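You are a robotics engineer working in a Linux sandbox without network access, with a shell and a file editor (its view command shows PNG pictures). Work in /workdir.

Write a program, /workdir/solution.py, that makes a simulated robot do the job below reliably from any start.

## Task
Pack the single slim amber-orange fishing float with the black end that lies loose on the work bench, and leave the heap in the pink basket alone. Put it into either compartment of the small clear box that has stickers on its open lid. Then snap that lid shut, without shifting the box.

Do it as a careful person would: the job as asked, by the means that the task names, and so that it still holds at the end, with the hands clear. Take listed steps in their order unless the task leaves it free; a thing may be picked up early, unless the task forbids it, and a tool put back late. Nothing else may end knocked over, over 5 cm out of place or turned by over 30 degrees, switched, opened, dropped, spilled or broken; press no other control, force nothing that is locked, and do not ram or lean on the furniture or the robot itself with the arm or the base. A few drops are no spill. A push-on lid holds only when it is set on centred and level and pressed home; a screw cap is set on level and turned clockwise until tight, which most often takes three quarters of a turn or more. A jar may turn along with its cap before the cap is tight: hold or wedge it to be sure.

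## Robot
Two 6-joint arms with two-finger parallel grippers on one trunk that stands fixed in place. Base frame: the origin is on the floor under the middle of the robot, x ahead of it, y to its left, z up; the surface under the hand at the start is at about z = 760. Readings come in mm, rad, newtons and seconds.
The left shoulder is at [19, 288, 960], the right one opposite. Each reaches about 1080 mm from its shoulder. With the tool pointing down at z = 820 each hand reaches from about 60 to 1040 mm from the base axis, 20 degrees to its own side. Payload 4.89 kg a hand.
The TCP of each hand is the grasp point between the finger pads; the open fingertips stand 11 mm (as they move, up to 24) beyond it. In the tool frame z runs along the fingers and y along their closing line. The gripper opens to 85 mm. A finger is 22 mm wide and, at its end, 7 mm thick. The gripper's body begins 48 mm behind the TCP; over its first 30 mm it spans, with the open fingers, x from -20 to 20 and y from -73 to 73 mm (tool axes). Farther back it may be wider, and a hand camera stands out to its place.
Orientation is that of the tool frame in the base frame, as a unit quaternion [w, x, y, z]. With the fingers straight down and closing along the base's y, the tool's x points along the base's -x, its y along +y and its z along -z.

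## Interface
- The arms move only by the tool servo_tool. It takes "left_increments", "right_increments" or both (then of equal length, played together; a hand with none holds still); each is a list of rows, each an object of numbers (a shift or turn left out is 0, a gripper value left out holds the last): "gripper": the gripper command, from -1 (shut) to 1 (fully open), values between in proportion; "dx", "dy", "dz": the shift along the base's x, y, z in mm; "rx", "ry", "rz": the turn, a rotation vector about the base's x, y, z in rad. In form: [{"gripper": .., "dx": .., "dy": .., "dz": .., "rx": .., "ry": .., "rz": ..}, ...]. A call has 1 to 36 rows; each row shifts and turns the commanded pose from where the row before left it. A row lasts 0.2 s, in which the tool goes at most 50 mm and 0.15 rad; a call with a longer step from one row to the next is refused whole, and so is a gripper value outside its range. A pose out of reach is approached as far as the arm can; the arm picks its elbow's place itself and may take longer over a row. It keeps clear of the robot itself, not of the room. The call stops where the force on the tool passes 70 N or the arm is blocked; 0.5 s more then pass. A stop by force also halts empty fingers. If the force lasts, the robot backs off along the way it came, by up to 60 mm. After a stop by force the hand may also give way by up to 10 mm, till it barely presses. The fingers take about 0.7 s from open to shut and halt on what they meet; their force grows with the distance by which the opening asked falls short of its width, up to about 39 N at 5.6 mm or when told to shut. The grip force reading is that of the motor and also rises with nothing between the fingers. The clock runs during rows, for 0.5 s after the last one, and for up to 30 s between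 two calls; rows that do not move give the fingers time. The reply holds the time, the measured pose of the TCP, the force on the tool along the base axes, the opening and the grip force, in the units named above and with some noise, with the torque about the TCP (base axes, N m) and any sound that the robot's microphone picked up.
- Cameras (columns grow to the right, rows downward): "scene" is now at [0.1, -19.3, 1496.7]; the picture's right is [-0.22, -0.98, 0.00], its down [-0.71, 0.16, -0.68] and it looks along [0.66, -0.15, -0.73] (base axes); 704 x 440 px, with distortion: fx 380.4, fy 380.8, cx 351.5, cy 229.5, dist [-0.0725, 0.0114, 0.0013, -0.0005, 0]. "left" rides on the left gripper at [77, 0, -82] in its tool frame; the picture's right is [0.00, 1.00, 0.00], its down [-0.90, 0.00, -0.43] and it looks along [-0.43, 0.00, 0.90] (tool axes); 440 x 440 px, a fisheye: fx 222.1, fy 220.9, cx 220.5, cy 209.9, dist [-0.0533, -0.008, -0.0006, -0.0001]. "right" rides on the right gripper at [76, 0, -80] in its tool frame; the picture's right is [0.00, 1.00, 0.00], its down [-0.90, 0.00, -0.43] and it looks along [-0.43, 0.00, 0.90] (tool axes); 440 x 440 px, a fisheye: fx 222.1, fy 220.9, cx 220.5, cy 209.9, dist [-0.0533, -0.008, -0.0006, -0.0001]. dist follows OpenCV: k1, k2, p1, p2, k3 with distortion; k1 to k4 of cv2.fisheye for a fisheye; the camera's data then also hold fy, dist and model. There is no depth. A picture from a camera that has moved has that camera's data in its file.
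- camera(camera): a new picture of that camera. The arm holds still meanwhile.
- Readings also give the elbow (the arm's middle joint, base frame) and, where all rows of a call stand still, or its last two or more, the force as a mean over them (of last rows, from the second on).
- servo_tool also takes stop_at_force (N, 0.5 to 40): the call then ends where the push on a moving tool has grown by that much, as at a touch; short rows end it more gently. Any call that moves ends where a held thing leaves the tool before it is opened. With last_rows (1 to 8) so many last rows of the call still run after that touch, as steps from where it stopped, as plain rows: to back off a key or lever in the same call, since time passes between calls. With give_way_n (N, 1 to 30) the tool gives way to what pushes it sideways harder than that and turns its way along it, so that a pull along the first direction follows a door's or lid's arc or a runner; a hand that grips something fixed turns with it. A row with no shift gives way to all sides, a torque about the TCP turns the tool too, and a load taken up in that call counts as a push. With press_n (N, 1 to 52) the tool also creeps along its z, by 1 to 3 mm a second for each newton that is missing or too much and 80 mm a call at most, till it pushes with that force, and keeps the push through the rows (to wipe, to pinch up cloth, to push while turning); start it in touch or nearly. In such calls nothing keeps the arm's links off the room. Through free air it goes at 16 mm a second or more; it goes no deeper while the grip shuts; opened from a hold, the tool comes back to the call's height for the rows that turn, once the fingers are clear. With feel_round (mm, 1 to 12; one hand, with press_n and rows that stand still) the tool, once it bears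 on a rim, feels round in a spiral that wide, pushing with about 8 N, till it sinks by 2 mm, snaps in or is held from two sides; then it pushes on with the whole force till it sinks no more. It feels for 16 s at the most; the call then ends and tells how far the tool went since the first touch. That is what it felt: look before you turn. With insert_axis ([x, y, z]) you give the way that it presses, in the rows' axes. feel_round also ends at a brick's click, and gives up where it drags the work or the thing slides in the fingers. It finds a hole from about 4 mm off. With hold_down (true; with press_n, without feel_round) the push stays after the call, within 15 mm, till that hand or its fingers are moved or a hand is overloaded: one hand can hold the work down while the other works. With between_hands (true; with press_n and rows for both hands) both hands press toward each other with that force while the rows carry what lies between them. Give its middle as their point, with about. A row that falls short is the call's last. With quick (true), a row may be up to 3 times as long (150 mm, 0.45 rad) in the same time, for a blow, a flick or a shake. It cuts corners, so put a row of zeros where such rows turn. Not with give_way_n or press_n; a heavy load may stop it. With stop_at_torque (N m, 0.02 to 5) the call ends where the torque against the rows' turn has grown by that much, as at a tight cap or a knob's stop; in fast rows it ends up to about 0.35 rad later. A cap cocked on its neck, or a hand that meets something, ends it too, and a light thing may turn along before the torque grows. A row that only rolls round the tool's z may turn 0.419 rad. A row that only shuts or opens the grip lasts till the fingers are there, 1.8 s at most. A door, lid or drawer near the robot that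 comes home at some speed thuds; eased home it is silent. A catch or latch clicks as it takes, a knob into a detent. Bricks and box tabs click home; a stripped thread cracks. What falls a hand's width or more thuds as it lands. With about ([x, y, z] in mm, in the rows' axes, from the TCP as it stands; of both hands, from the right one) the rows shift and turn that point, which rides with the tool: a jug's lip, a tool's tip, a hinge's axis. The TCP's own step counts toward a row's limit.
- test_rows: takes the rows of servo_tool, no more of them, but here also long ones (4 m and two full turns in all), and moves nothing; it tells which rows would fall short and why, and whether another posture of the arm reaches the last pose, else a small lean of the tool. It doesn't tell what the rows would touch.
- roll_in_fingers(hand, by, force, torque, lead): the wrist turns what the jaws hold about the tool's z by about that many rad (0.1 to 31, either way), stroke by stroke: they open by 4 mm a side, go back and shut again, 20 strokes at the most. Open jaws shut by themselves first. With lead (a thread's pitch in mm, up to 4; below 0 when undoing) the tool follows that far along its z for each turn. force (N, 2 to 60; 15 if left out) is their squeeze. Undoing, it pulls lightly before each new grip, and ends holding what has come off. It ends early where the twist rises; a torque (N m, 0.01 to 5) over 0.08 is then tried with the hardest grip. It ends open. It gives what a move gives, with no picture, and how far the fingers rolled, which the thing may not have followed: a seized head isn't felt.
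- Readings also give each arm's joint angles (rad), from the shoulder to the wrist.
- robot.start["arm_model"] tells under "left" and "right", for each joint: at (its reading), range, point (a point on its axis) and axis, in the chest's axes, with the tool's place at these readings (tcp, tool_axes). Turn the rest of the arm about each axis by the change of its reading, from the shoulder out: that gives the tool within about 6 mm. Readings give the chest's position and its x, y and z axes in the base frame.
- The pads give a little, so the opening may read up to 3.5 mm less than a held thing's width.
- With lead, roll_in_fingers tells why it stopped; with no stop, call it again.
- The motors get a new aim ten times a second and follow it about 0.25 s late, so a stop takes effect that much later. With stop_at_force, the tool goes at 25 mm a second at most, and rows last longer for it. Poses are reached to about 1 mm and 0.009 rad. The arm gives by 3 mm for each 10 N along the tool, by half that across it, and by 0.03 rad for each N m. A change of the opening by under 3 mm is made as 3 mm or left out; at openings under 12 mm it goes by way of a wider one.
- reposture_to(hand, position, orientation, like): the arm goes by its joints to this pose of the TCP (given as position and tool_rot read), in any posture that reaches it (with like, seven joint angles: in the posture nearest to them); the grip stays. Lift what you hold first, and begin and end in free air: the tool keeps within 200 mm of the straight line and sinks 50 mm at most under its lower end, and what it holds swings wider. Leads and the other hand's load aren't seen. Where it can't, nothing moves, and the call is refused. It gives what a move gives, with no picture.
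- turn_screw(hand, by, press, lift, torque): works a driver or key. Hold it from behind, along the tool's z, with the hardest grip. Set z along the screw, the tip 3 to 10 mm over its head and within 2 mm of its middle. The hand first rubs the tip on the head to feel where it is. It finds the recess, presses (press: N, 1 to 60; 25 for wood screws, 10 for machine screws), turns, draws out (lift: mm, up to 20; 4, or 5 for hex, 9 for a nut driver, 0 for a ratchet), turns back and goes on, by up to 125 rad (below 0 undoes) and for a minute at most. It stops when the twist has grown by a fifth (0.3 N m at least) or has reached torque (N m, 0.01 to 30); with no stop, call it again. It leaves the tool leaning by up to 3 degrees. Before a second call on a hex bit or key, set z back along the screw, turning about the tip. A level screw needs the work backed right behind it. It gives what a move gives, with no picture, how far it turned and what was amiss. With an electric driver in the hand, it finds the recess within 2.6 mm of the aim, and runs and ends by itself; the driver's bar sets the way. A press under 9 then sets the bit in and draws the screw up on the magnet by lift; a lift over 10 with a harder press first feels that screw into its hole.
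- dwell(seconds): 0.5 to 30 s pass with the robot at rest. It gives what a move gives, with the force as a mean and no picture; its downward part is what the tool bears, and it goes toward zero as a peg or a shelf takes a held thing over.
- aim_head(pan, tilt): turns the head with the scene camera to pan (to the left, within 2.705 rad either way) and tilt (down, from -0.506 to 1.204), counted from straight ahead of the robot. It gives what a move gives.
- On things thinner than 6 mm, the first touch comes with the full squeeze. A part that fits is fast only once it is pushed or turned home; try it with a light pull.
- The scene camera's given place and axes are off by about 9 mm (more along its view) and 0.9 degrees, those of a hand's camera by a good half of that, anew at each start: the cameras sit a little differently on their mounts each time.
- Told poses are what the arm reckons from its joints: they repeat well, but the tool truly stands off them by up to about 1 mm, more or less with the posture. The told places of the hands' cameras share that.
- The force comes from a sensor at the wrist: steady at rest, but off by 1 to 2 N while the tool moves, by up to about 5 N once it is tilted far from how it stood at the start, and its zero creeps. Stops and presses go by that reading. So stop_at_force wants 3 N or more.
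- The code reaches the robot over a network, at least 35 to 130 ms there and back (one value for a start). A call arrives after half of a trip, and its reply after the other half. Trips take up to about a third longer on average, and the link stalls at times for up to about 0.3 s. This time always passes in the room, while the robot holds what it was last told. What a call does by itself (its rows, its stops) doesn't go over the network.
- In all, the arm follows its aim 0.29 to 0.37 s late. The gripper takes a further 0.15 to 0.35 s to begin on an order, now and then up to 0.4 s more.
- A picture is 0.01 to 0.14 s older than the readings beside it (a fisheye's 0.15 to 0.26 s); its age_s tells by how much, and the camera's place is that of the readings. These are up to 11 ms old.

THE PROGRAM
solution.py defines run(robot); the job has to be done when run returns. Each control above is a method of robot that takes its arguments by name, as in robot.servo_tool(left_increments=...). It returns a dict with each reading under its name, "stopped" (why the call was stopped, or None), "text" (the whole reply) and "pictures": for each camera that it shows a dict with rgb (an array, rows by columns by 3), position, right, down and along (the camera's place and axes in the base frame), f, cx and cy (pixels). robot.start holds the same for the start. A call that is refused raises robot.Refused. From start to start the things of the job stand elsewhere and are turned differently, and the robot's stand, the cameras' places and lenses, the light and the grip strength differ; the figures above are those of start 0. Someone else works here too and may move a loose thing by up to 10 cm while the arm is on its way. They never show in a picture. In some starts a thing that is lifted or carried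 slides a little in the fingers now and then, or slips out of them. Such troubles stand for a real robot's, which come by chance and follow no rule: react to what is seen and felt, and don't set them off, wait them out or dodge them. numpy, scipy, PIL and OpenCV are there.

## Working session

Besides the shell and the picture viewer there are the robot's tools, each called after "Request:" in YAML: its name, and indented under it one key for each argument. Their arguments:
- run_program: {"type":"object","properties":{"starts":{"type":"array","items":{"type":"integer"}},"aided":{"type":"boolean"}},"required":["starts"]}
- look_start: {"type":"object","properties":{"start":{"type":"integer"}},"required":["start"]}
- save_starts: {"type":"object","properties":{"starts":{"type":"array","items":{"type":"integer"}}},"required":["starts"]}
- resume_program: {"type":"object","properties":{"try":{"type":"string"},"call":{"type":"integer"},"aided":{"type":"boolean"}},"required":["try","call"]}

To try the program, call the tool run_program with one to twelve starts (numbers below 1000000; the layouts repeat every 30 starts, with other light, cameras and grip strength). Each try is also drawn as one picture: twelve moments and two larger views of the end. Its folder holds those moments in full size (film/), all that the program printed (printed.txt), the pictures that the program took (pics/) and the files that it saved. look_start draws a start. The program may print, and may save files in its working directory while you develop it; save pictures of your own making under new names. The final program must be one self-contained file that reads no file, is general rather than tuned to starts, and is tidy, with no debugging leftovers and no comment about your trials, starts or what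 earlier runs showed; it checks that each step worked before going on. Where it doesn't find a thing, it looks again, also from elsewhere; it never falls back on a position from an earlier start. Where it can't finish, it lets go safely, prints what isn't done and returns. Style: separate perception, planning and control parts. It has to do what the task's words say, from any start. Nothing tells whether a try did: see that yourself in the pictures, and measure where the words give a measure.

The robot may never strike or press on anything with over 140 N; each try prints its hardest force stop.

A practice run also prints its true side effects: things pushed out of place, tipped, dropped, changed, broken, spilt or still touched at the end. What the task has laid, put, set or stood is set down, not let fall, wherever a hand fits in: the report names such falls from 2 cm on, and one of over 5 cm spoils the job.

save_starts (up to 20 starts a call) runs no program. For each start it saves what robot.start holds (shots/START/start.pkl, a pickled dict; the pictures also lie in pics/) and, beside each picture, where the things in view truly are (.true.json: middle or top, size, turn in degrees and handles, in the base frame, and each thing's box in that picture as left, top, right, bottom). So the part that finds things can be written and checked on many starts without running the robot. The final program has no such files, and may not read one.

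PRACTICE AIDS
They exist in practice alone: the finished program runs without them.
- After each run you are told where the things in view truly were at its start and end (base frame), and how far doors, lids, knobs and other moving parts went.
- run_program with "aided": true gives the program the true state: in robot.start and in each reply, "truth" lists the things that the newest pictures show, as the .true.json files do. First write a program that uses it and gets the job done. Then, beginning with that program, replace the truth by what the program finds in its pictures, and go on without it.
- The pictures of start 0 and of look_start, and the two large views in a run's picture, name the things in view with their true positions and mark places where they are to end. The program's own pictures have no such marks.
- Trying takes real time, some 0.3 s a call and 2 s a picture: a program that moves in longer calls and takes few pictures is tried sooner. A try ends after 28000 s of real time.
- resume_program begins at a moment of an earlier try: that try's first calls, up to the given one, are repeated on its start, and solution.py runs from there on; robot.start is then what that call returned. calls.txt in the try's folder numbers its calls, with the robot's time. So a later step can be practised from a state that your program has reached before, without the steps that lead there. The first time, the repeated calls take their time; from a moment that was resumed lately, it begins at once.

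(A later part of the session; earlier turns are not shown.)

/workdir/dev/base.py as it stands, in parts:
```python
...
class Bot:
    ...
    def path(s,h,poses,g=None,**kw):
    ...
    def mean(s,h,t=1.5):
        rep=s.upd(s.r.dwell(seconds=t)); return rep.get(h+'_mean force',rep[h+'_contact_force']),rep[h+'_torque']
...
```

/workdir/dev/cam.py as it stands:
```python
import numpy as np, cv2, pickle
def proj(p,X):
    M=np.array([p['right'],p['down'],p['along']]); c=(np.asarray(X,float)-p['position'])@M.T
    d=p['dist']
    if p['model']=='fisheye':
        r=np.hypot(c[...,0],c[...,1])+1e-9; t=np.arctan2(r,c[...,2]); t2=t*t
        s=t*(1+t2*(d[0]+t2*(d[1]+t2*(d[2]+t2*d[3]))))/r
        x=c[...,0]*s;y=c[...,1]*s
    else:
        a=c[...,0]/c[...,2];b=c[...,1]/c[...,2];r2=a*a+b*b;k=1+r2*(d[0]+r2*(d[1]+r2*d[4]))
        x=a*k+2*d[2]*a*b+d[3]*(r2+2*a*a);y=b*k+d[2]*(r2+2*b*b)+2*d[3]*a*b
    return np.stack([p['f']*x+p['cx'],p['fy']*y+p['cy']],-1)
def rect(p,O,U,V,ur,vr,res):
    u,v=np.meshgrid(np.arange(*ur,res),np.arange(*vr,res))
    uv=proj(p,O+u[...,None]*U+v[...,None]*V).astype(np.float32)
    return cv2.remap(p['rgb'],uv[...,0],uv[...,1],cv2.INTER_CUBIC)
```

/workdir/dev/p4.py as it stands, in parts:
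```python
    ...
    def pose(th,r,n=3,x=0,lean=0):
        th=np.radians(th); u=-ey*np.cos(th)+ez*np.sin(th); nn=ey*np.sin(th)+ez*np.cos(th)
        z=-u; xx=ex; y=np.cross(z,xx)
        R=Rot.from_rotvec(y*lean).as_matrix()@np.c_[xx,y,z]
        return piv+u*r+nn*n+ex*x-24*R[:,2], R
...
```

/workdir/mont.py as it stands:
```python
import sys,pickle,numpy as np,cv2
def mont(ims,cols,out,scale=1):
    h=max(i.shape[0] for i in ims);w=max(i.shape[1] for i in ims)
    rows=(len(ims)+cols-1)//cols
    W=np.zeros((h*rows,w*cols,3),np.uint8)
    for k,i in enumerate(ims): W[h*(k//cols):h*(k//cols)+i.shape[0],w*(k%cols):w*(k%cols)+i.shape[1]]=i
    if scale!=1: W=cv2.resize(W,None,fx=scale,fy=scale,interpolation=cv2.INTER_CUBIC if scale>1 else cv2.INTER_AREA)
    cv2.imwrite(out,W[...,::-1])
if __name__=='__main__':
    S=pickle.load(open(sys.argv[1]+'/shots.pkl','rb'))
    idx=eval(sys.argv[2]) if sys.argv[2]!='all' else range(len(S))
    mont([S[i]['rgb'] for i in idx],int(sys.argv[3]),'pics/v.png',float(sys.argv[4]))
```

```bash
cd /workdir; head -8 runs/005_start16/printed.txt | cut -c1-1200
```

```text
{'stopped': None, 'text': 'left hand would fall short: row 2, 3, 4 (row 2: joint 3 at its end (1 is at the shoulder); short by 301.0 mm and 0.0 rad; another posture of the arm reaches the last pose)', 'left hand would fall short': 'row 2, 3, 4 (row 2: joint 3 at its end (1 is at the shoulder); short by 301.0 mm and 0.0 rad; another posture of the arm reaches the last pose)', 'truth': [{'name': 'amber float', 'centre': [482.0, 67.0, 768.0], 'size': [49.0, 9.0, 9.0], 'yaw': -175.0, 'tilt': 1, 'foot_top_z': [763.0, 773.0]}, {'name': 'labelled sorting box', 'centre': [484.0, 98.0, 775.0], 'size': [126.0, 90.0, 30.0], 'yaw': -85.0, 'tilt': 0, 'foot_top_z': [760.0, 790.0]}, {'name':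 'labelled sorting box lid', 'centre': [558.0, 104.0, 827.0], 'handles': [[579.0, 106.0, 868.0]], 'moves': 'turns', 'axis': [-0.09, 1.0, 0.0], 'pivot': [530.0, 102.0, 790.0], 'now': 120.1, 'shut_open': [0.0, 182.0]}, {'name': 'wooden float', 'centre': [790.0, -34.0, 819.0], 'size': [54.0, 12.0, 12.0], 'yaw': 90.0, 'tilt': 35, 'foot_top_z': [804.0, 833.0]}, {'name': 'pink float', 'centre': [869.0, -22.0, 819.0], 'size': [53.0, 10.0, 10.0], 'yaw': -50.0, 'tilt': 16, 'foot_top_z': [808.0, 831.0]}, {'name': 'small
{'stopped': None, 'text': 'every row is in reach', 'every row is in reach': '', 'truth': [{'name': 'amber float', 'centre': [482.0, 67.0, 768.0], 'size': [49.0, 9.0, 9.0], 'yaw': -175.0, 'tilt': 1, 'foot_top_z': [763.0, 773.0]}, {'name': 'labelled sorting box', 'centre': [484.0, 98.0, 775.0], 'size': [126.0, 90.0, 30.0], 'yaw': -85.0, 'tilt': 0, 'foot_top_z': [760.0, 790.0]}, {'name': 'labelled sorting box lid', 'centre': [558.0, 104.0, 827.0], 'handles': [[579.0, 106.0, 868.0]], 'moves': 'turns', 'axis': [-0.09, 1.0, 0.0], 'pivot': [530.0, 102.0, 790.0], 'now': 120.1, 'shut_open': [0.0, 182.0]}, {'name': 'wooden float', 'centre': [790.0, -34.0, 819.0], 'size': [54.0, 12.0, 12.0], 'yaw': 90.0, 'tilt': 35, 'foot_top_z': [804.0, 833.0]}, {'name': 'pink float', 'centre': [869.0, -22.0, 819.0], 'size': [53.0, 10.0, 10.0], 'yaw': -50.0, 'tilt': 16, 'foot_top_z': [808.0, 831.0]}, {'name': 'small lime float', 'centre': [874.0, 22.0, 819.0], 'size': [42.0, 11.0, 11.0], 'yaw': 79.0, 'tilt': 26, 'foot_top_z': [805.0, 834.0]}, {'name': 'wooden float', 'centre': [867.0, -2.0, 818.0], 'size': [54.0, 12.0, 12.0], 'yaw': 149.0, 'tilt': 11, 'foot_top_z': [810.0, 827.0]}, {'name': 'mobile phone', '
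above lid 120.1 [530.0, 102.0, 790.0] box [484.0, 98.0, 775.0] -85.0 0 None gap 30.4 [0.5, -1.43, 1.16]
around lid 120.1 [530.0, 102.0, 790.0] box [484.0, 98.0, 775.0] -85.0 0 None gap 30.4 [0.58, -1.52, 1.65]
pinched lid 120.0 [529.0, 102.0, 791.0] box [484.0, 98.0, 775.0] -85.0 0 None gap 6.4 [0.57, -1.58, 1.63]
90 lid 90.2 [528.0, 101.0, 791.0] box [483.0, 98.0, 776.0] -85.0 1 None gap 6.4 [0.3, -0.23, -0.15]
60 lid 60.1 [528.0, 101.0, 790.0] box [482.0, 97.0, 775.0] -86.0 0 None gap 6.4 [-0.62, 0.57, 0.9]
open lid 60.1 [528.0, 101.0, 790.0] box [482.0, 97.0, 775.0] -86.0 0 None gap 24.8 [-0.35, 0.52, 0.06]
```

```bash
cd /workdir; cat > t2.py <<'E'
import sys,json; sys.path.insert(0,'dev')
from cam import *
from mont import mont
def truth(s):
    T={}
    for c in ['scene','left','right']:
        for t in json.load(open(f'shots/{s}/pics/000_{c}.true.json'))['things']: T.setdefault(t['name'],t)
    return T
if __name__=='__main__':
  for s in range(20):
    d=pickle.load(open(f'shots/{s}/start.pkl','rb'));T=truth(s);out=[]
    for c in ['scene','left']:
        p=d['pictures'][c]
        im=rect(p,np.array(T['amber float']['centre'],float),np.array([1.,0,0]),np.array([0,1.,0]),(-50,50),(-50,50),1).astype(float)
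        k=np.unravel_index((im[...,0]-im[...,2]).argmax(),im.shape[:2])
        out+=[c,im[k].astype(int),np.median(im.reshape(-1,3),0).astype(int),(int(k[1]-50),int(k[0]-50))]
    off=None
    for n,r in [('mobile phone',(736,-506)),('white bottle cap',(790,-400)),('pink basket',(939,-61))]:
        if n in T: off=np.array(T[n]['centre'][:2])-r
    print(s,*out,off)
  d=pickle.load(open(f'shots/0/start.pkl','rb'))
  ims=[]
  for c,z in [('scene',895),('scene',790),('right',895)]:
    im=rect(d['pictures'][c],np.array([939,-61,z]),np.array([0,-1.,0]),np.array([-1.,0,0]),(-250,250),(-250,250),1).copy()
    cv2.rectangle(im,(250-140,250-136),(250+140,250+136),(0,255,0),1); ims.append(im)
  mont(ims,3,'pics/v.png')
E
python3 t2.py
```

```text
0 scene [204 123  42] [58 56 52] (-14, 5) left [214 121  23] [58 55 50] (-4, 3) [0. 0.]
1 scene [226 142  45] [65 65 61] (11, -3) left [246 158  43] [81 84 86] (4, 1) [-50.  50.]
2 scene [224 142  56] [67 64 60] (21, -8) left [254 162  67] [96 93 88] (-10, -4) [ 0. 50.]
3 scene [215 134  53] [65 63 59] (24, -3) left [217 129  37] [64 62 58] (3, 2) [ 50. -50.]
4 scene [233 143  49] [63 61 57] (3, 13) left [174 117  61] [96 94 90] (9, 11) None
5 scene [239 151  55] [67 64 60] (-12, 2) left [220 138  38] [58 57 53] (-7, -7) None
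6 scene [205 126  49] [63 59 55] (-25, -1) left [213 121  26] [69 64 60] (2, -2) [0. 0.]
7 scene [158  93  34] [49 48 46] (-4, -6) left [157  94  33] [48 50 50] (-1, -2) [50.  0.]
8 scene [245 153  58] [69 63 60] (11, 17) left [252 156  56] [76 71 67] (-3, -2) [-50.  50.]
9 scene [253 155  49] [78 71 69] (-1, 6) left [49 44 43] [69 68 68] (49, 18) None
10 scene [232 174  93] [81 86 90] (12, -11) left [106 101  98] [53 51 51] (-47, 48) [50. 50.]
11 scene [236 148  51] [67 64 64] (-7, -6) left [244 150  47] [72 71 72] (8, 6) [50. 50.]
12 scene [249 158  43] [64 64 61] (-5, -4) left [241 153  67] [72 71 67] (0, -4) [0. 0.]
13 scene [203 120  32] [57 55 53] (10, -14) left [249 152  57] [79 74 69] (3, -1) [0. 0.]
14 scene [202 125  43] [62 61 57] (-9, 4) left [240 145  45] [65 63 58] (1, 9) [0. 0.]
15 scene [183 108  23] [57 57 53] (27, 29) left [221 131  24] [62 61 57] (-9, -7) [0. 0.]
16 scene [238 147  50] [77 73 69] (-8, -1) left [228 203 185] [80 78 72] (-4, -14) [-50.   0.]
17 scene [249 200 164] [174 161 154] (-5, 27) left [209 140  65] [78 71 66] (-1, -4) None
18 scene [227 139  37] [61 59 58] (2, -11) left [184 119  38] [51 52 53] (-1, -3) [  0. -50.]
19 scene [218 125  30] [69 64 56] (8, 5) left [225 133  37] [70 66 58] (-1, -5) [-50.   0.]
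```

View /workdir/pics/v.png

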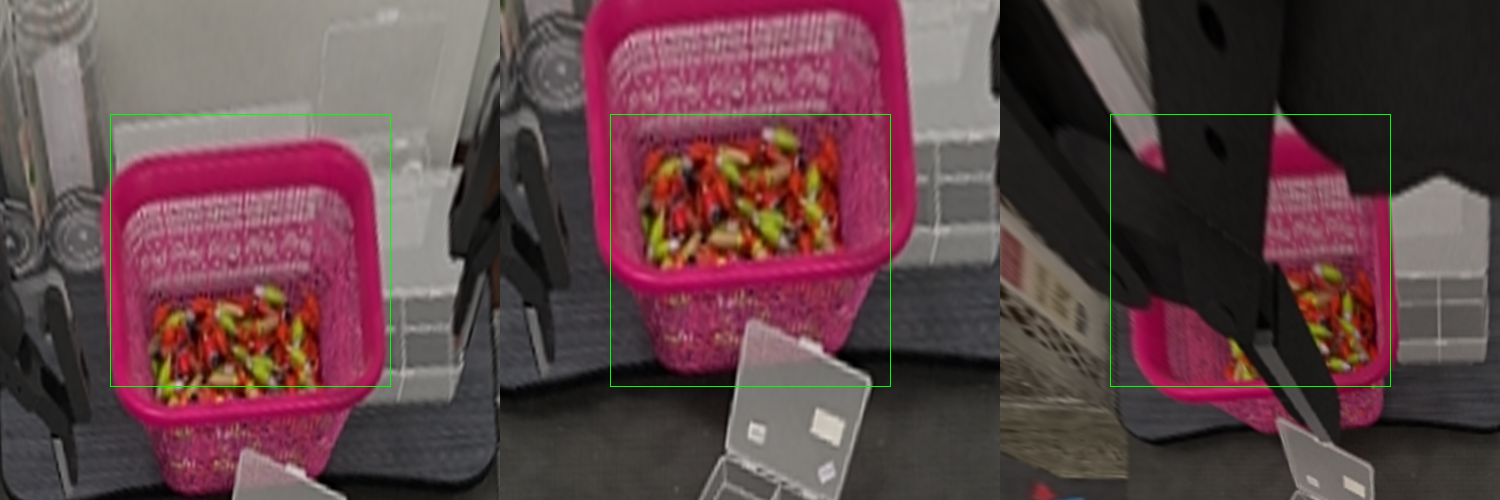

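```bash
cd /workdir; mkdir -p src; cat > src/a_model.py <<'E'
"""Pack the loose amber float into the stickered box and snap its lid shut.

The head camera finds the float, the box and the basket roughly; the hand
cameras measure them closely.  The float is carried low and set down in a
compartment.  The lid's hinge is stiffer than the light box's hold on the
bench, so the lid is pinched at a corner and turned about its hinge until it
leans well forward, and only then pushed down and pressed home.

Lengths are in mm, angles in rad, forces in N, all in the base frame.
"""
from dataclasses import dataclass, replace
from itertools import product

import cv2
import numpy as np
from scipy.optimize import least_squares
from scipy.spatial.transform import Rotation

# =============================================================================
# Shapes of the things and of the hand
# =============================================================================

SIDES = ("left", "right")
UP = np.array([0.0, 0.0, 1.0])

BENCH_Z = 760.0
WORK_AREA = (330.0, 1000.0, -620.0, 560.0)      # x from, x to, y from, y to

FLOAT_RADIUS = 4.6
FLOAT_LENGTH = 49.0
FLOAT_BODY_AREA = 205.0     # the amber part, seen from above
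FLOAT_TIP_OFFSET = 21.0     # from the amber part's middle to the red tip's

# Box frame: x along the hinge, y towards it, z up from the bench.
RIM_X, RIM_Y, RIM_Z = 62.3, 44.3, 30.0
BOX_FLOOR = 3.3
DIVIDER_X = 2.0
HINGE_Y = 46.0
LID_RADIUS = 90.3           # from the hinge to the lid's free edge
LID_DEPTH = 6.4             # from the lid's rim to its outer face
LID_OPEN = np.radians(120.0)

BASKET_FOOT, BASKET_TOP = 30.0, 135.0           # above the bench
BASKET_FLARE = 35.0

TIP = 24.0                  # nearly shut fingertips beyond the TCP
FULL_GAP = 85.0


class Failure(Exception):
    """A step of the job could not be done."""


def wrap(angle):
    return (angle + np.pi) % (2 * np.pi) - np.pi


def unit(vector):
    return vector / np.maximum(np.linalg.norm(vector, axis=-1, keepdims=True), 1e-9)


def turn(vector):
    return Rotation.from_rotvec(vector).as_matrix()


def heading(angle):
    return np.array([np.cos(angle), np.sin(angle), 0.0])


def pointing_down(yaw):
    """Tool axes with the fingers down; the hand camera looks towards `yaw`."""
    return turn(UP * yaw) @ np.diag([-1.0, 1.0, -1.0])


@dataclass(frozen=True)
class Pose:
    position: np.ndarray
    axes: np.ndarray

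    @classmethod
    def at_tips(cls, tips, axes):
        return cls(tips - TIP * axes[:, 2], axes)

    @property
    def tips(self):
        return self.position + TIP * self.axes[:, 2]

    def shifted(self, by):
        return Pose(self.position + by, self.axes)

    def backed(self, distance):
        return self.shifted(-distance * self.axes[:, 2])

    def at_height(self, z):
        return self.shifted(UP * (z - self.position[2]))


@dataclass(frozen=True)
class Box:
    x: float
    y: float
    z: float
    yaw: float
    lid: float

    @property
    def origin(self):
        return np.array([self.x, self.y, self.z])

    @property
    def axes(self):
        return turn(UP * self.yaw)

    @property
    def hinge(self):
        return self.on_body([0.0, HINGE_Y, RIM_Z])

    @property
    def lid_axes(self):
        """Along the hinge, from it to the free edge, and out of the outer face."""
        c, s = np.cos(self.lid), np.sin(self.lid)
        return self.axes @ np.array([[1, 0, 0], [0, -c, s], [0, s, c]])

    def on_body(self, points):
        return self.origin + np.asarray(points) @ self.axes.T

    def on_lid(self, points):
        return self.hinge + np.asarray(points) @ self.lid_axes.T

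    def to_body(self, points):
        return (np.asarray(points) - self.origin) @ self.axes

    def to_lid(self, points):
        return (np.asarray(points) - self.hinge) @ self.lid_axes


@dataclass(frozen=True)
class Float:
    middle: np.ndarray      # of its amber body
    yaw: float


def hand_parts(gap):
    """The hand as convex parts, each given by its corners in the tool frame."""
    half = gap / 2
    tip = TIP - 13.0 * (gap / FULL_GAP) ** 2.5

    def prism(outline, x_from, x_to):
        return np.array([(x, y, z) for x in (x_from, x_to) for y, z in outline])

    finger = [(half, tip), (half + 7.5, tip), (half + 17, tip - 38), (half, tip - 38)]
    link = [(half, tip - 38), (half + 17, tip - 38), (half + 32, tip - 48),
            (68, -65), (68, -92), (10, -92)]
    parts = []
    for sign in (1, -1):
        parts.append(prism([(sign * y, z) for y, z in finger], -11, 11))
        parts.append(prism([(sign * y, z) for y, z in link], -20, 20))
    parts.append(prism([(-42, -62), (42, -62), (42, -240), (-42, -240)], -42, 42))
    parts.append(prism([(-25, -68), (25, -68), (25, -115), (-25, -115)], 42, 100))
    return parts


E
cat > src/b_perc.py <<'E'
# =============================================================================
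# Perception
# =============================================================================

class View:
    """A picture and the camera that took it."""

    def __init__(self, picture, hand_pose=None, gap=FULL_GAP):
        self.picture = picture
        self.rgb = np.asarray(picture["rgb"], np.float32)
        self.grey = self.rgb.mean(axis=2)
        self.position = np.asarray(picture["position"], float)
        self.axes = np.array([picture[k] for k in ("right", "down", "along")], float)
        self.fisheye = picture.get("model") == "fisheye"
        self.mount = np.zeros(6)
        self.usable = np.zeros(self.grey.shape, np.uint8)
        self.usable[2:-2, 2:-2] = 1
        if hand_pose is not None:
            self._hide_hand(hand_pose, gap)

    def _hide_hand(self, pose, gap):
        rows, columns = np.indices(self.grey.shape)
        radius = np.hypot(columns - self.picture["cx"], rows - self.picture["cy"])
        self.usable[radius > 0.47 * self.grey.shape[1]] = 0
        hidden = np.zeros_like(self.usable)
        for part in hand_parts(gap)[:4]:
            between = np.concatenate([part, (part[:, None] + part).reshape(-1, 3) / 2])
            pixels = self.project(pose.position + between @ pose.axes.T)
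            cv2.fillConvexPoly(hidden, cv2.convexHull(pixels.astype(np.int32)), 1)
        hidden[int(0.76 * hidden.shape[0]):] = 1
        self.usable[cv2.dilate(hidden, np.ones((7, 7), np.uint8)) > 0] = 0

    def project(self, points, mount=None):
        """Pixels of points; `mount` is the camera's shift and turn on its holder."""
        mount = self.mount if mount is None else mount
        local = ((points - self.position) @ self.axes.T - mount[:3]) @ turn(mount[3:])
        x, y, z = np.moveaxis(local, -1, 0)
        k = self.picture["dist"]
        radius = np.hypot(x, y) + 1e-9
        angle = np.arctan2(radius, z)
        if self.fisheye:
            a = np.minimum(angle, 1.5)
            scale = a * np.polyval([k[3], k[2], k[1], k[0], 1], a * a) / radius
            u, v = x * scale, y * scale
        else:
            scale = np.tan(np.minimum(angle, 1.1)) / radius
            x, y = x * scale, y * scale
            r2 = x * x + y * y
            scale = np.polyval([k[4], k[1], k[0], 1], r2)
            u = x * scale + 2 * k[2] * x * y + k[3] * (r2 + 2 * x * x)
            v = y * scale + k[2] * (r2 + 2 * y * y) + 2 * k[3] * x * y
        p = self.picture
        return np.stack([p["f"] * u + p["cx"], p["fy"] * v + p["cy"]], axis=-1)

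    def sees(self, pixels):
        return sample(self.usable, pixels, cv2.INTER_NEAREST) > 0

    def pixel_size(self, point):
        return np.linalg.norm(point - self.position, axis=-1) / self.picture["f"]


def sample(image, pixels, method=cv2.INTER_LINEAR):
    grid = np.asarray(pixels, np.float32)
    values = cv2.remap(image, grid if grid.ndim == 3 else grid[None], None, method)
    return values if grid.ndim == 3 else values[0]


def level_grid(area, z, step):
    x, y = np.meshgrid(np.arange(area[0], area[1], step), np.arange(area[2], area[3], step))
    return np.stack([x, y, np.full_like(x, z)], axis=-1)


def area_around(point, reach):
    return point[0] - reach, point[0] + reach, point[1] - reach, point[1] + reach


def disc(radius):
    size = 2 * int(round(radius)) + 1
    return cv2.getStructuringElement(cv2.MORPH_ELLIPSE, (size, size))


def blobs(mask):
    count, labels = cv2.connectedComponents(mask.astype(np.uint8))
    return (labels == label for label in range(1, count))


# ---- the float and the basket -----------------------------------------------

class Colours:
    """Colour classes of picture samples, with the dark mat taken as neutral."""

    def __init__(self, view, pixels):
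        mat = np.median(view.rgb[view.usable > 0], axis=0) + 1.0
        red, green, blue = np.moveaxis(sample(view.rgb, pixels) * mat.mean() / mat, -1, 0)
        warm = (red - blue > 40) & (red > 1.6 * blue)
        self.warmth = red - blue
        self.amber = warm & (green > 0.42 * red) & (green < 0.8 * red)
        self.red = (red - green > 35) & (green <= 0.42 * red + 8) & (blue < 0.55 * red) & ~self.amber
        self.pink = (red - green > 45) & (red > 1.5 * green) & (blue > green + 8)
        brightest = np.maximum.reduce([red, green, blue])
        self.vivid = brightest - np.minimum.reduce([red, green, blue]) > 0.3 * brightest + 10


def find_floats(view, area, step, z=BENCH_Z + FLOAT_RADIUS):
    """Amber bodies of the float's size that lie by themselves, likeliest first."""
    grid = level_grid(area, z, step)
    pixels = view.project(grid)
    colours, seen = Colours(view, pixels), view.sees(pixels)
    found = []
    for blob in blobs(colours.amber & seen):
        if not 0.3 < blob.sum() * step ** 2 / FLOAT_BODY_AREA < 3.5:
            continue
        peak = np.percentile(colours.warmth[blob], 90)
        body = grid[blob & (colours.warmth > 0.5 * peak)]
        middle = body.mean(axis=0)
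        distance = np.linalg.norm(grid - middle, axis=-1)
        ring = (distance > 34) & (distance < 55) & seen
        clutter = colours.vivid[ring].mean() if ring.any() else 1.0
        spread, directions = np.linalg.eigh(np.cov(body[:, :2].T))
        if clutter > 0.25 or peak < 60 or spread[1] > 12.0 ** 2:
            continue
        axis = directions[:, 1]
        tip = grid[colours.red & seen & (distance > 15) & (distance < 29)]
        if len(tip) * step ** 2 > 8:
            to_tip = unit((tip.mean(axis=0) - middle)[:2])
            if abs(to_tip @ axis) > 0.8:
                axis = to_tip
        misfit = abs(np.log(len(body) * step ** 2 / FLOAT_BODY_AREA)) + 6 * clutter - peak / 100
        found.append((misfit, Float(middle, np.arctan2(axis[1], axis[0]))))
    return [thing for _, thing in sorted(found, key=lambda pair: pair[0])]


def find_basket(view):
    """The outline of the pink basket's rim as a convex polygon, or None."""
    step = 4.0
    area = (300.0, 1400.0, -800.0, 800.0)
    rows, columns = np.indices(view.grey.shape)
    pink = Colours(view, np.stack([columns, rows], axis=-1)).pink & (view.usable > 0)
    pink = cv2.morphologyEx(pink.astype(np.uint8), cv2.MORPH_CLOSE, disc(3))
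    blob = max(blobs(pink), key=np.sum, default=None)
    if blob is None or blob.sum() < 500:
        return None
    silhouette = np.zeros_like(pink)
    cv2.fillConvexPoly(silhouette, cv2.convexHull(cv2.findNonZero(blob.astype(np.uint8))), 1)
    top, foot = (level_grid(area, BENCH_Z + z, step) for z in (BASKET_TOP, BASKET_FOOT))
    at_top, at_foot = (sample(silhouette, view.project(g), cv2.INTER_NEAREST) for g in (top, foot))
    inside = (at_top > 0) & (cv2.dilate(at_foot, disc(BASKET_FLARE / step)) > 0)
    if inside.sum() < 100:
        return None
    return cv2.convexHull(top[inside][:, :2].astype(np.float32))[:, 0].astype(float)


# ---- the box ----------------------------------------------------------------

def line_points(lines, spacing):
    """Points along lines, with their line's direction and number."""
    points, directions, numbers = [], [], []
    for number, (start, end) in enumerate(np.array(lines, float)):
        count = int(np.linalg.norm(end - start) / spacing) + 1
        points.append(np.linspace(start, end, count))
        directions.append(np.tile(unit(end - start), (count, 1)))
        numbers.append(np.full(count, number))
    return np.concatenate(points), np.concatenate(directions), np.concatenate(numbers)


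# The rims show as bright lines; rounded corners, catch and hinges are left out.
BODY_LINES = [((x, -37, RIM_Z), (x, 35, RIM_Z)) for x in (-RIM_X, DIVIDER_X, RIM_X)] + [
    ((s * 14, -RIM_Y, RIM_Z), (s * 55, -RIM_Y, RIM_Z)) for s in (-1, 1)]
BACK_LINE = ((-55, RIM_Y, RIM_Z), (55, RIM_Y, RIM_Z))
LID_LINES = [((s * RIM_X, 12, 0), (s * RIM_X, 83, 0)) for s in (-1, 1)] + [
    ((s * 14, LID_RADIUS, 0), (s * 55, LID_RADIUS, 0)) for s in (-1, 1)]
BODY_EDGES = line_points(BODY_LINES, 4.0)
LID_EDGES = line_points(LID_LINES, 4.0)


def edge_points(box, ahead=0.0):
    return np.concatenate([box.on_body(BODY_EDGES[0] + ahead * BODY_EDGES[1]),
                           box.on_lid(LID_EDGES[0] + ahead * LID_EDGES[1])])


def search_boxes(view, area, step, count=1):
    """Places where the picture's bright lines best match the open box."""
    margin = 130.0
    padded = (area[0] - margin, area[1] + margin, area[2] - margin, area[3] + margin)
    inset = int(margin / step)
    level = np.log(view.grey + 10.0)

    def curvature(z):
        pixels = view.project(level_grid(padded, z, step))
        plan = cv2.GaussianBlur(sample(level, pixels), (0, 0), 1.0)
        seen = cv2.erode(view.sees(pixels).astype(np.uint8), disc(2))
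        return [-cv2.Sobel(plan, cv2.CV_32F, dx, dy) * seen for dx, dy in ((2, 0), (1, 1), (0, 2))]

    upright = Box(0.0, 0.0, BENCH_Z, 0.0, LID_OPEN)
    lines = [upright.on_body(line) for line in BODY_LINES + [BACK_LINE]]
    lines += [upright.on_lid(line) for line in LID_LINES[2:]]
    layers = {z: curvature(z) for z in {round(line[0, 2]) for line in lines}}
    height, width = (n - 2 * inset for n in next(iter(layers.values()))[0].shape)
    best, best_yaw = np.zeros((2, height, width), np.float32)
    for yaw in np.radians(np.arange(-180.0, 180.0, 3.0)):
        score = np.zeros_like(best)
        for line in lines:
            start, end = line @ turn(UP * yaw).T
            ny, nx = unit(end - start)[:2] * (1, -1)
            xx, xy, yy = layers[round(start[2])]
            ridge = np.clip(float(nx * nx) * xx + float(2 * nx * ny) * xy + float(ny * ny) * yy, -0.4, 0.4)
            offsets = np.rint(np.linspace(start, end, 8)[:, :2] / step).astype(int) + inset
            along = sum(ridge[j:j + height, i:i + width] for i, j in offsets) / len(offsets)
            score += np.sqrt(np.maximum(cv2.dilate(along, disc(1)), 0))
        best_yaw[score > best] = yaw
        best = np.maximum(best, score)
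    found = []
    smooth = cv2.GaussianBlur(best, (0, 0), 0.8)
    for _ in range(count):
        j, i = np.unravel_index(smooth.argmax(), smooth.shape)
        found.append(Box(padded[0] + (i + inset) * step, padded[2] + (j + inset) * step,
                         BENCH_Z, float(best_yaw[j, i]), LID_OPEN))
        found[-1].__dict__["score"] = float(smooth[j, i])
        cv2.circle(smooth, (int(i), int(j)), int(70 / step), 0, -1)
    return found


E
cat > t3.py <<'E'
import pickle,time,sys
exec(open('src/a_model.py').read()+open('src/b_perc.py').read())
from t2 import truth
for s in range(20):
    d=pickle.load(open(f'shots/{s}/start.pkl','rb'));T=truth(s)
    v=View(d['pictures']['scene']);t=time.time()
    F=find_floats(v,WORK_AREA,2.0); B=search_boxes(v,WORK_AREA,2.5,3); K=find_basket(v)
    f=T['amber float'];b=T['labelled sorting box']
    print(s,[(np.round(x.middle[:2]-f['centre'][:2]).tolist(),round(np.degrees(wrap(2*(x.yaw-np.radians(f['yaw']))))/2)) for x in F],'|',[(round(x.x-b['centre'][0]),round(x.y-b['centre'][1]),round(np.degrees(wrap(x.yaw-np.radians(b['yaw'])))),round(x.score,2)) for x in B],'|',None if K is None else (K.min(0),K.max(0)),round(time.time()-t,1))
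E
python3 t3.py
```

```text
0 [([-16.0, 3.0], -3)] | [(-18, 3, 1, 4.49), (249, 518, 172, 3.7), (252, 590, 169, 3.59)] | (array([ 780., -196.]), array([1056.,   88.])) 0.8
1 [([10.0, -4.0], 2)] | [(8, -6, -1, 4.73), (400, 600, 20, 3.82), (478, 644, 170, 3.65)] | (array([ 760., -160.]), array([1044.,  128.])) 0.7
2 [([21.0, -8.0], 5)] | [(24, -12, 0, 4.56), (367, 688, 144, 3.79), (347, 616, -39, 3.41)] | (array([ 828., -164.]), array([1120.,  112.])) 0.7
3 [([25.0, -3.0], -10)] | [(14, -8, -2, 4.35), (350, 629, -125, 2.95), (-48, -44, -2, 2.86)] | (array([ 880., -276.]), array([1180.,   24.])) 0.7
4 [([5.0, 11.0], 6)] | [(2, 16, 0, 4.61), (-51, -32, 9, 2.98), (356, -417, -48, 2.91)] | (array([ 856., -180.]), array([1140.,  108.])) 0.7
5 [([-14.0, 4.0], 8)] | [(-10, 4, -2, 4.72), (210, 246, 112, 3.16), (397, -336, 106, 3.09)] | (array([ 836., -168.]), array([1104.,   88.])) 0.7
6 [([-23.0, 1.0], -3), ([484.0, -64.0], 51), ([134.0, 509.0], 3)] | [(-30, 10, 1, 4.08), (257, 672, -20, 3.08), (-313, 415, 19, 3.05)] | (array([ 764., -196.]), array([1024.,   36.])) 0.7
7 [([-3.0, -5.0], 7)] | [(-14, 2, 2, 4.63), (172, 590, -127, 4.02), (186, 480, -124, 3.54)] | (array([ 836., -200.]), array([1100.,   84.])) 0.7
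8 [([13.0, 15.0], 11)] | [(9, 1, 1, 4.6), (266, 808, 100, 3.53), (382, 741, 10, 3.25)] | (array([ 764., -148.]), array([1052.,  116.])) 0.7
9 [([-3.0, 5.0], -5), ([-52.0, -598.0], -30)] | [(0, 3, 1, 4.84), (414, 493, -92, 3.57), (412, 423, -92, 3.27)] | (array([ 844., -148.]), array([1116.,  132.])) 0.7
10 [] | [(6, -12, -1, 4.33), (292, -412, -67, 2.88), (322, -595, -55, 2.75)] | (array([ 860., -172.]), array([1144.,  124.])) 0.7
11 [([-6.0, -5.0], 0)] | [(-5, -4, 0, 4.59), (305, 681, 177, 3.82), (302, 611, 177, 3.32)] | (array([ 844., -156.]), array([1120.,  136.])) 0.7
12 [([-3.0, -2.0], -2)] | [(-6, 2, 1, 4.68), (331, 592, -74, 4.0), (328, 520, -71, 3.71)] | (array([ 800., -208.]), array([1084.,   88.])) 0.7
13 [([12.0, -15.0], 5)] | [(11, -13, -1, 4.5), (396, 427, 11, 3.82), (398, 497, 11, 3.55)] | (array([ 816., -188.]), array([936.,  68.])) 0.7
14 [([-9.0, 6.0], -5)] | [(-13, 4, 1, 4.84), (454, 492, -137, 3.4), (372, 534, 73, 3.16)] | (array([ 788., -204.]), array([1064.,   88.])) 0.7
15 [([30.0, 29.0], 4)] | [(22, 19, 1, 4.44), (280, 699, 124, 3.95), (277, 622, -53, 3.58)] | (array([ 836., -188.]), array([1132.,  100.])) 0.7
16 [([-9.0, -4.0], -2), ([359.0, -89.0], -76)] | [(-9, -8, 1, 4.46), (378, 362, 142, 3.94), (346, 444, 175, 3.62)] | (array([ 740., -120.]), array([976.,  80.])) 0.7
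17 [] | [(-4, 23, 2, 4.6), (388, 436, 101, 3.95), (386, 366, 101, 3.87)] | (array([ 804., -168.]), array([1080.,  112.])) 0.7
18 [([2.0, -11.0], -1)] | [(-4, -12, 1, 4.74), (386, 638, 25, 4.01), (398, 515, -155, 3.7)] | (array([ 800., -268.]), array([1080.,   20.])) 0.7
19 [([7.0, 5.0], 0), ([148.0, 588.0], -13)] | [(4, 7, 1, 4.7), (294, 547, -137, 3.61), (354, -370, -5, 3.31)] | (array([ 752., -196.]), array([1028.,   88.])) 0.7
```

```bash
cd /workdir; cat > t4.py <<'E'
import pickle,time,sys
exec(open('src/a_model.py').read()+open('src/b_perc.py').read())
from t2 import truth
from mont import mont
ims=[];ms=[]
for s,c in [(10,None),(17,None),(6,(995,-26)),(6,(645,547)),(9,(772,-614)),(16,(967,-111)),(19,(629,556)),(5,None)]:
    d=pickle.load(open(f'shots/{s}/start.pkl','rb'));T=truth(s)
    v=View(d['pictures']['scene'])
    c=c or T['amber float']['centre']
    px=v.project(level_grid(area_around(c,80),764.6,2.0)); C=Colours(v,px)
    ims.append(sample(v.rgb,px).astype(np.uint8)); ms.append((np.dstack([C.amber,C.red,C.vivid])*255).astype(np.uint8))
mont(ims+ms,8,'pics/v.png',2.5)
E
python3 t4.py
```

```text
(no output)
```

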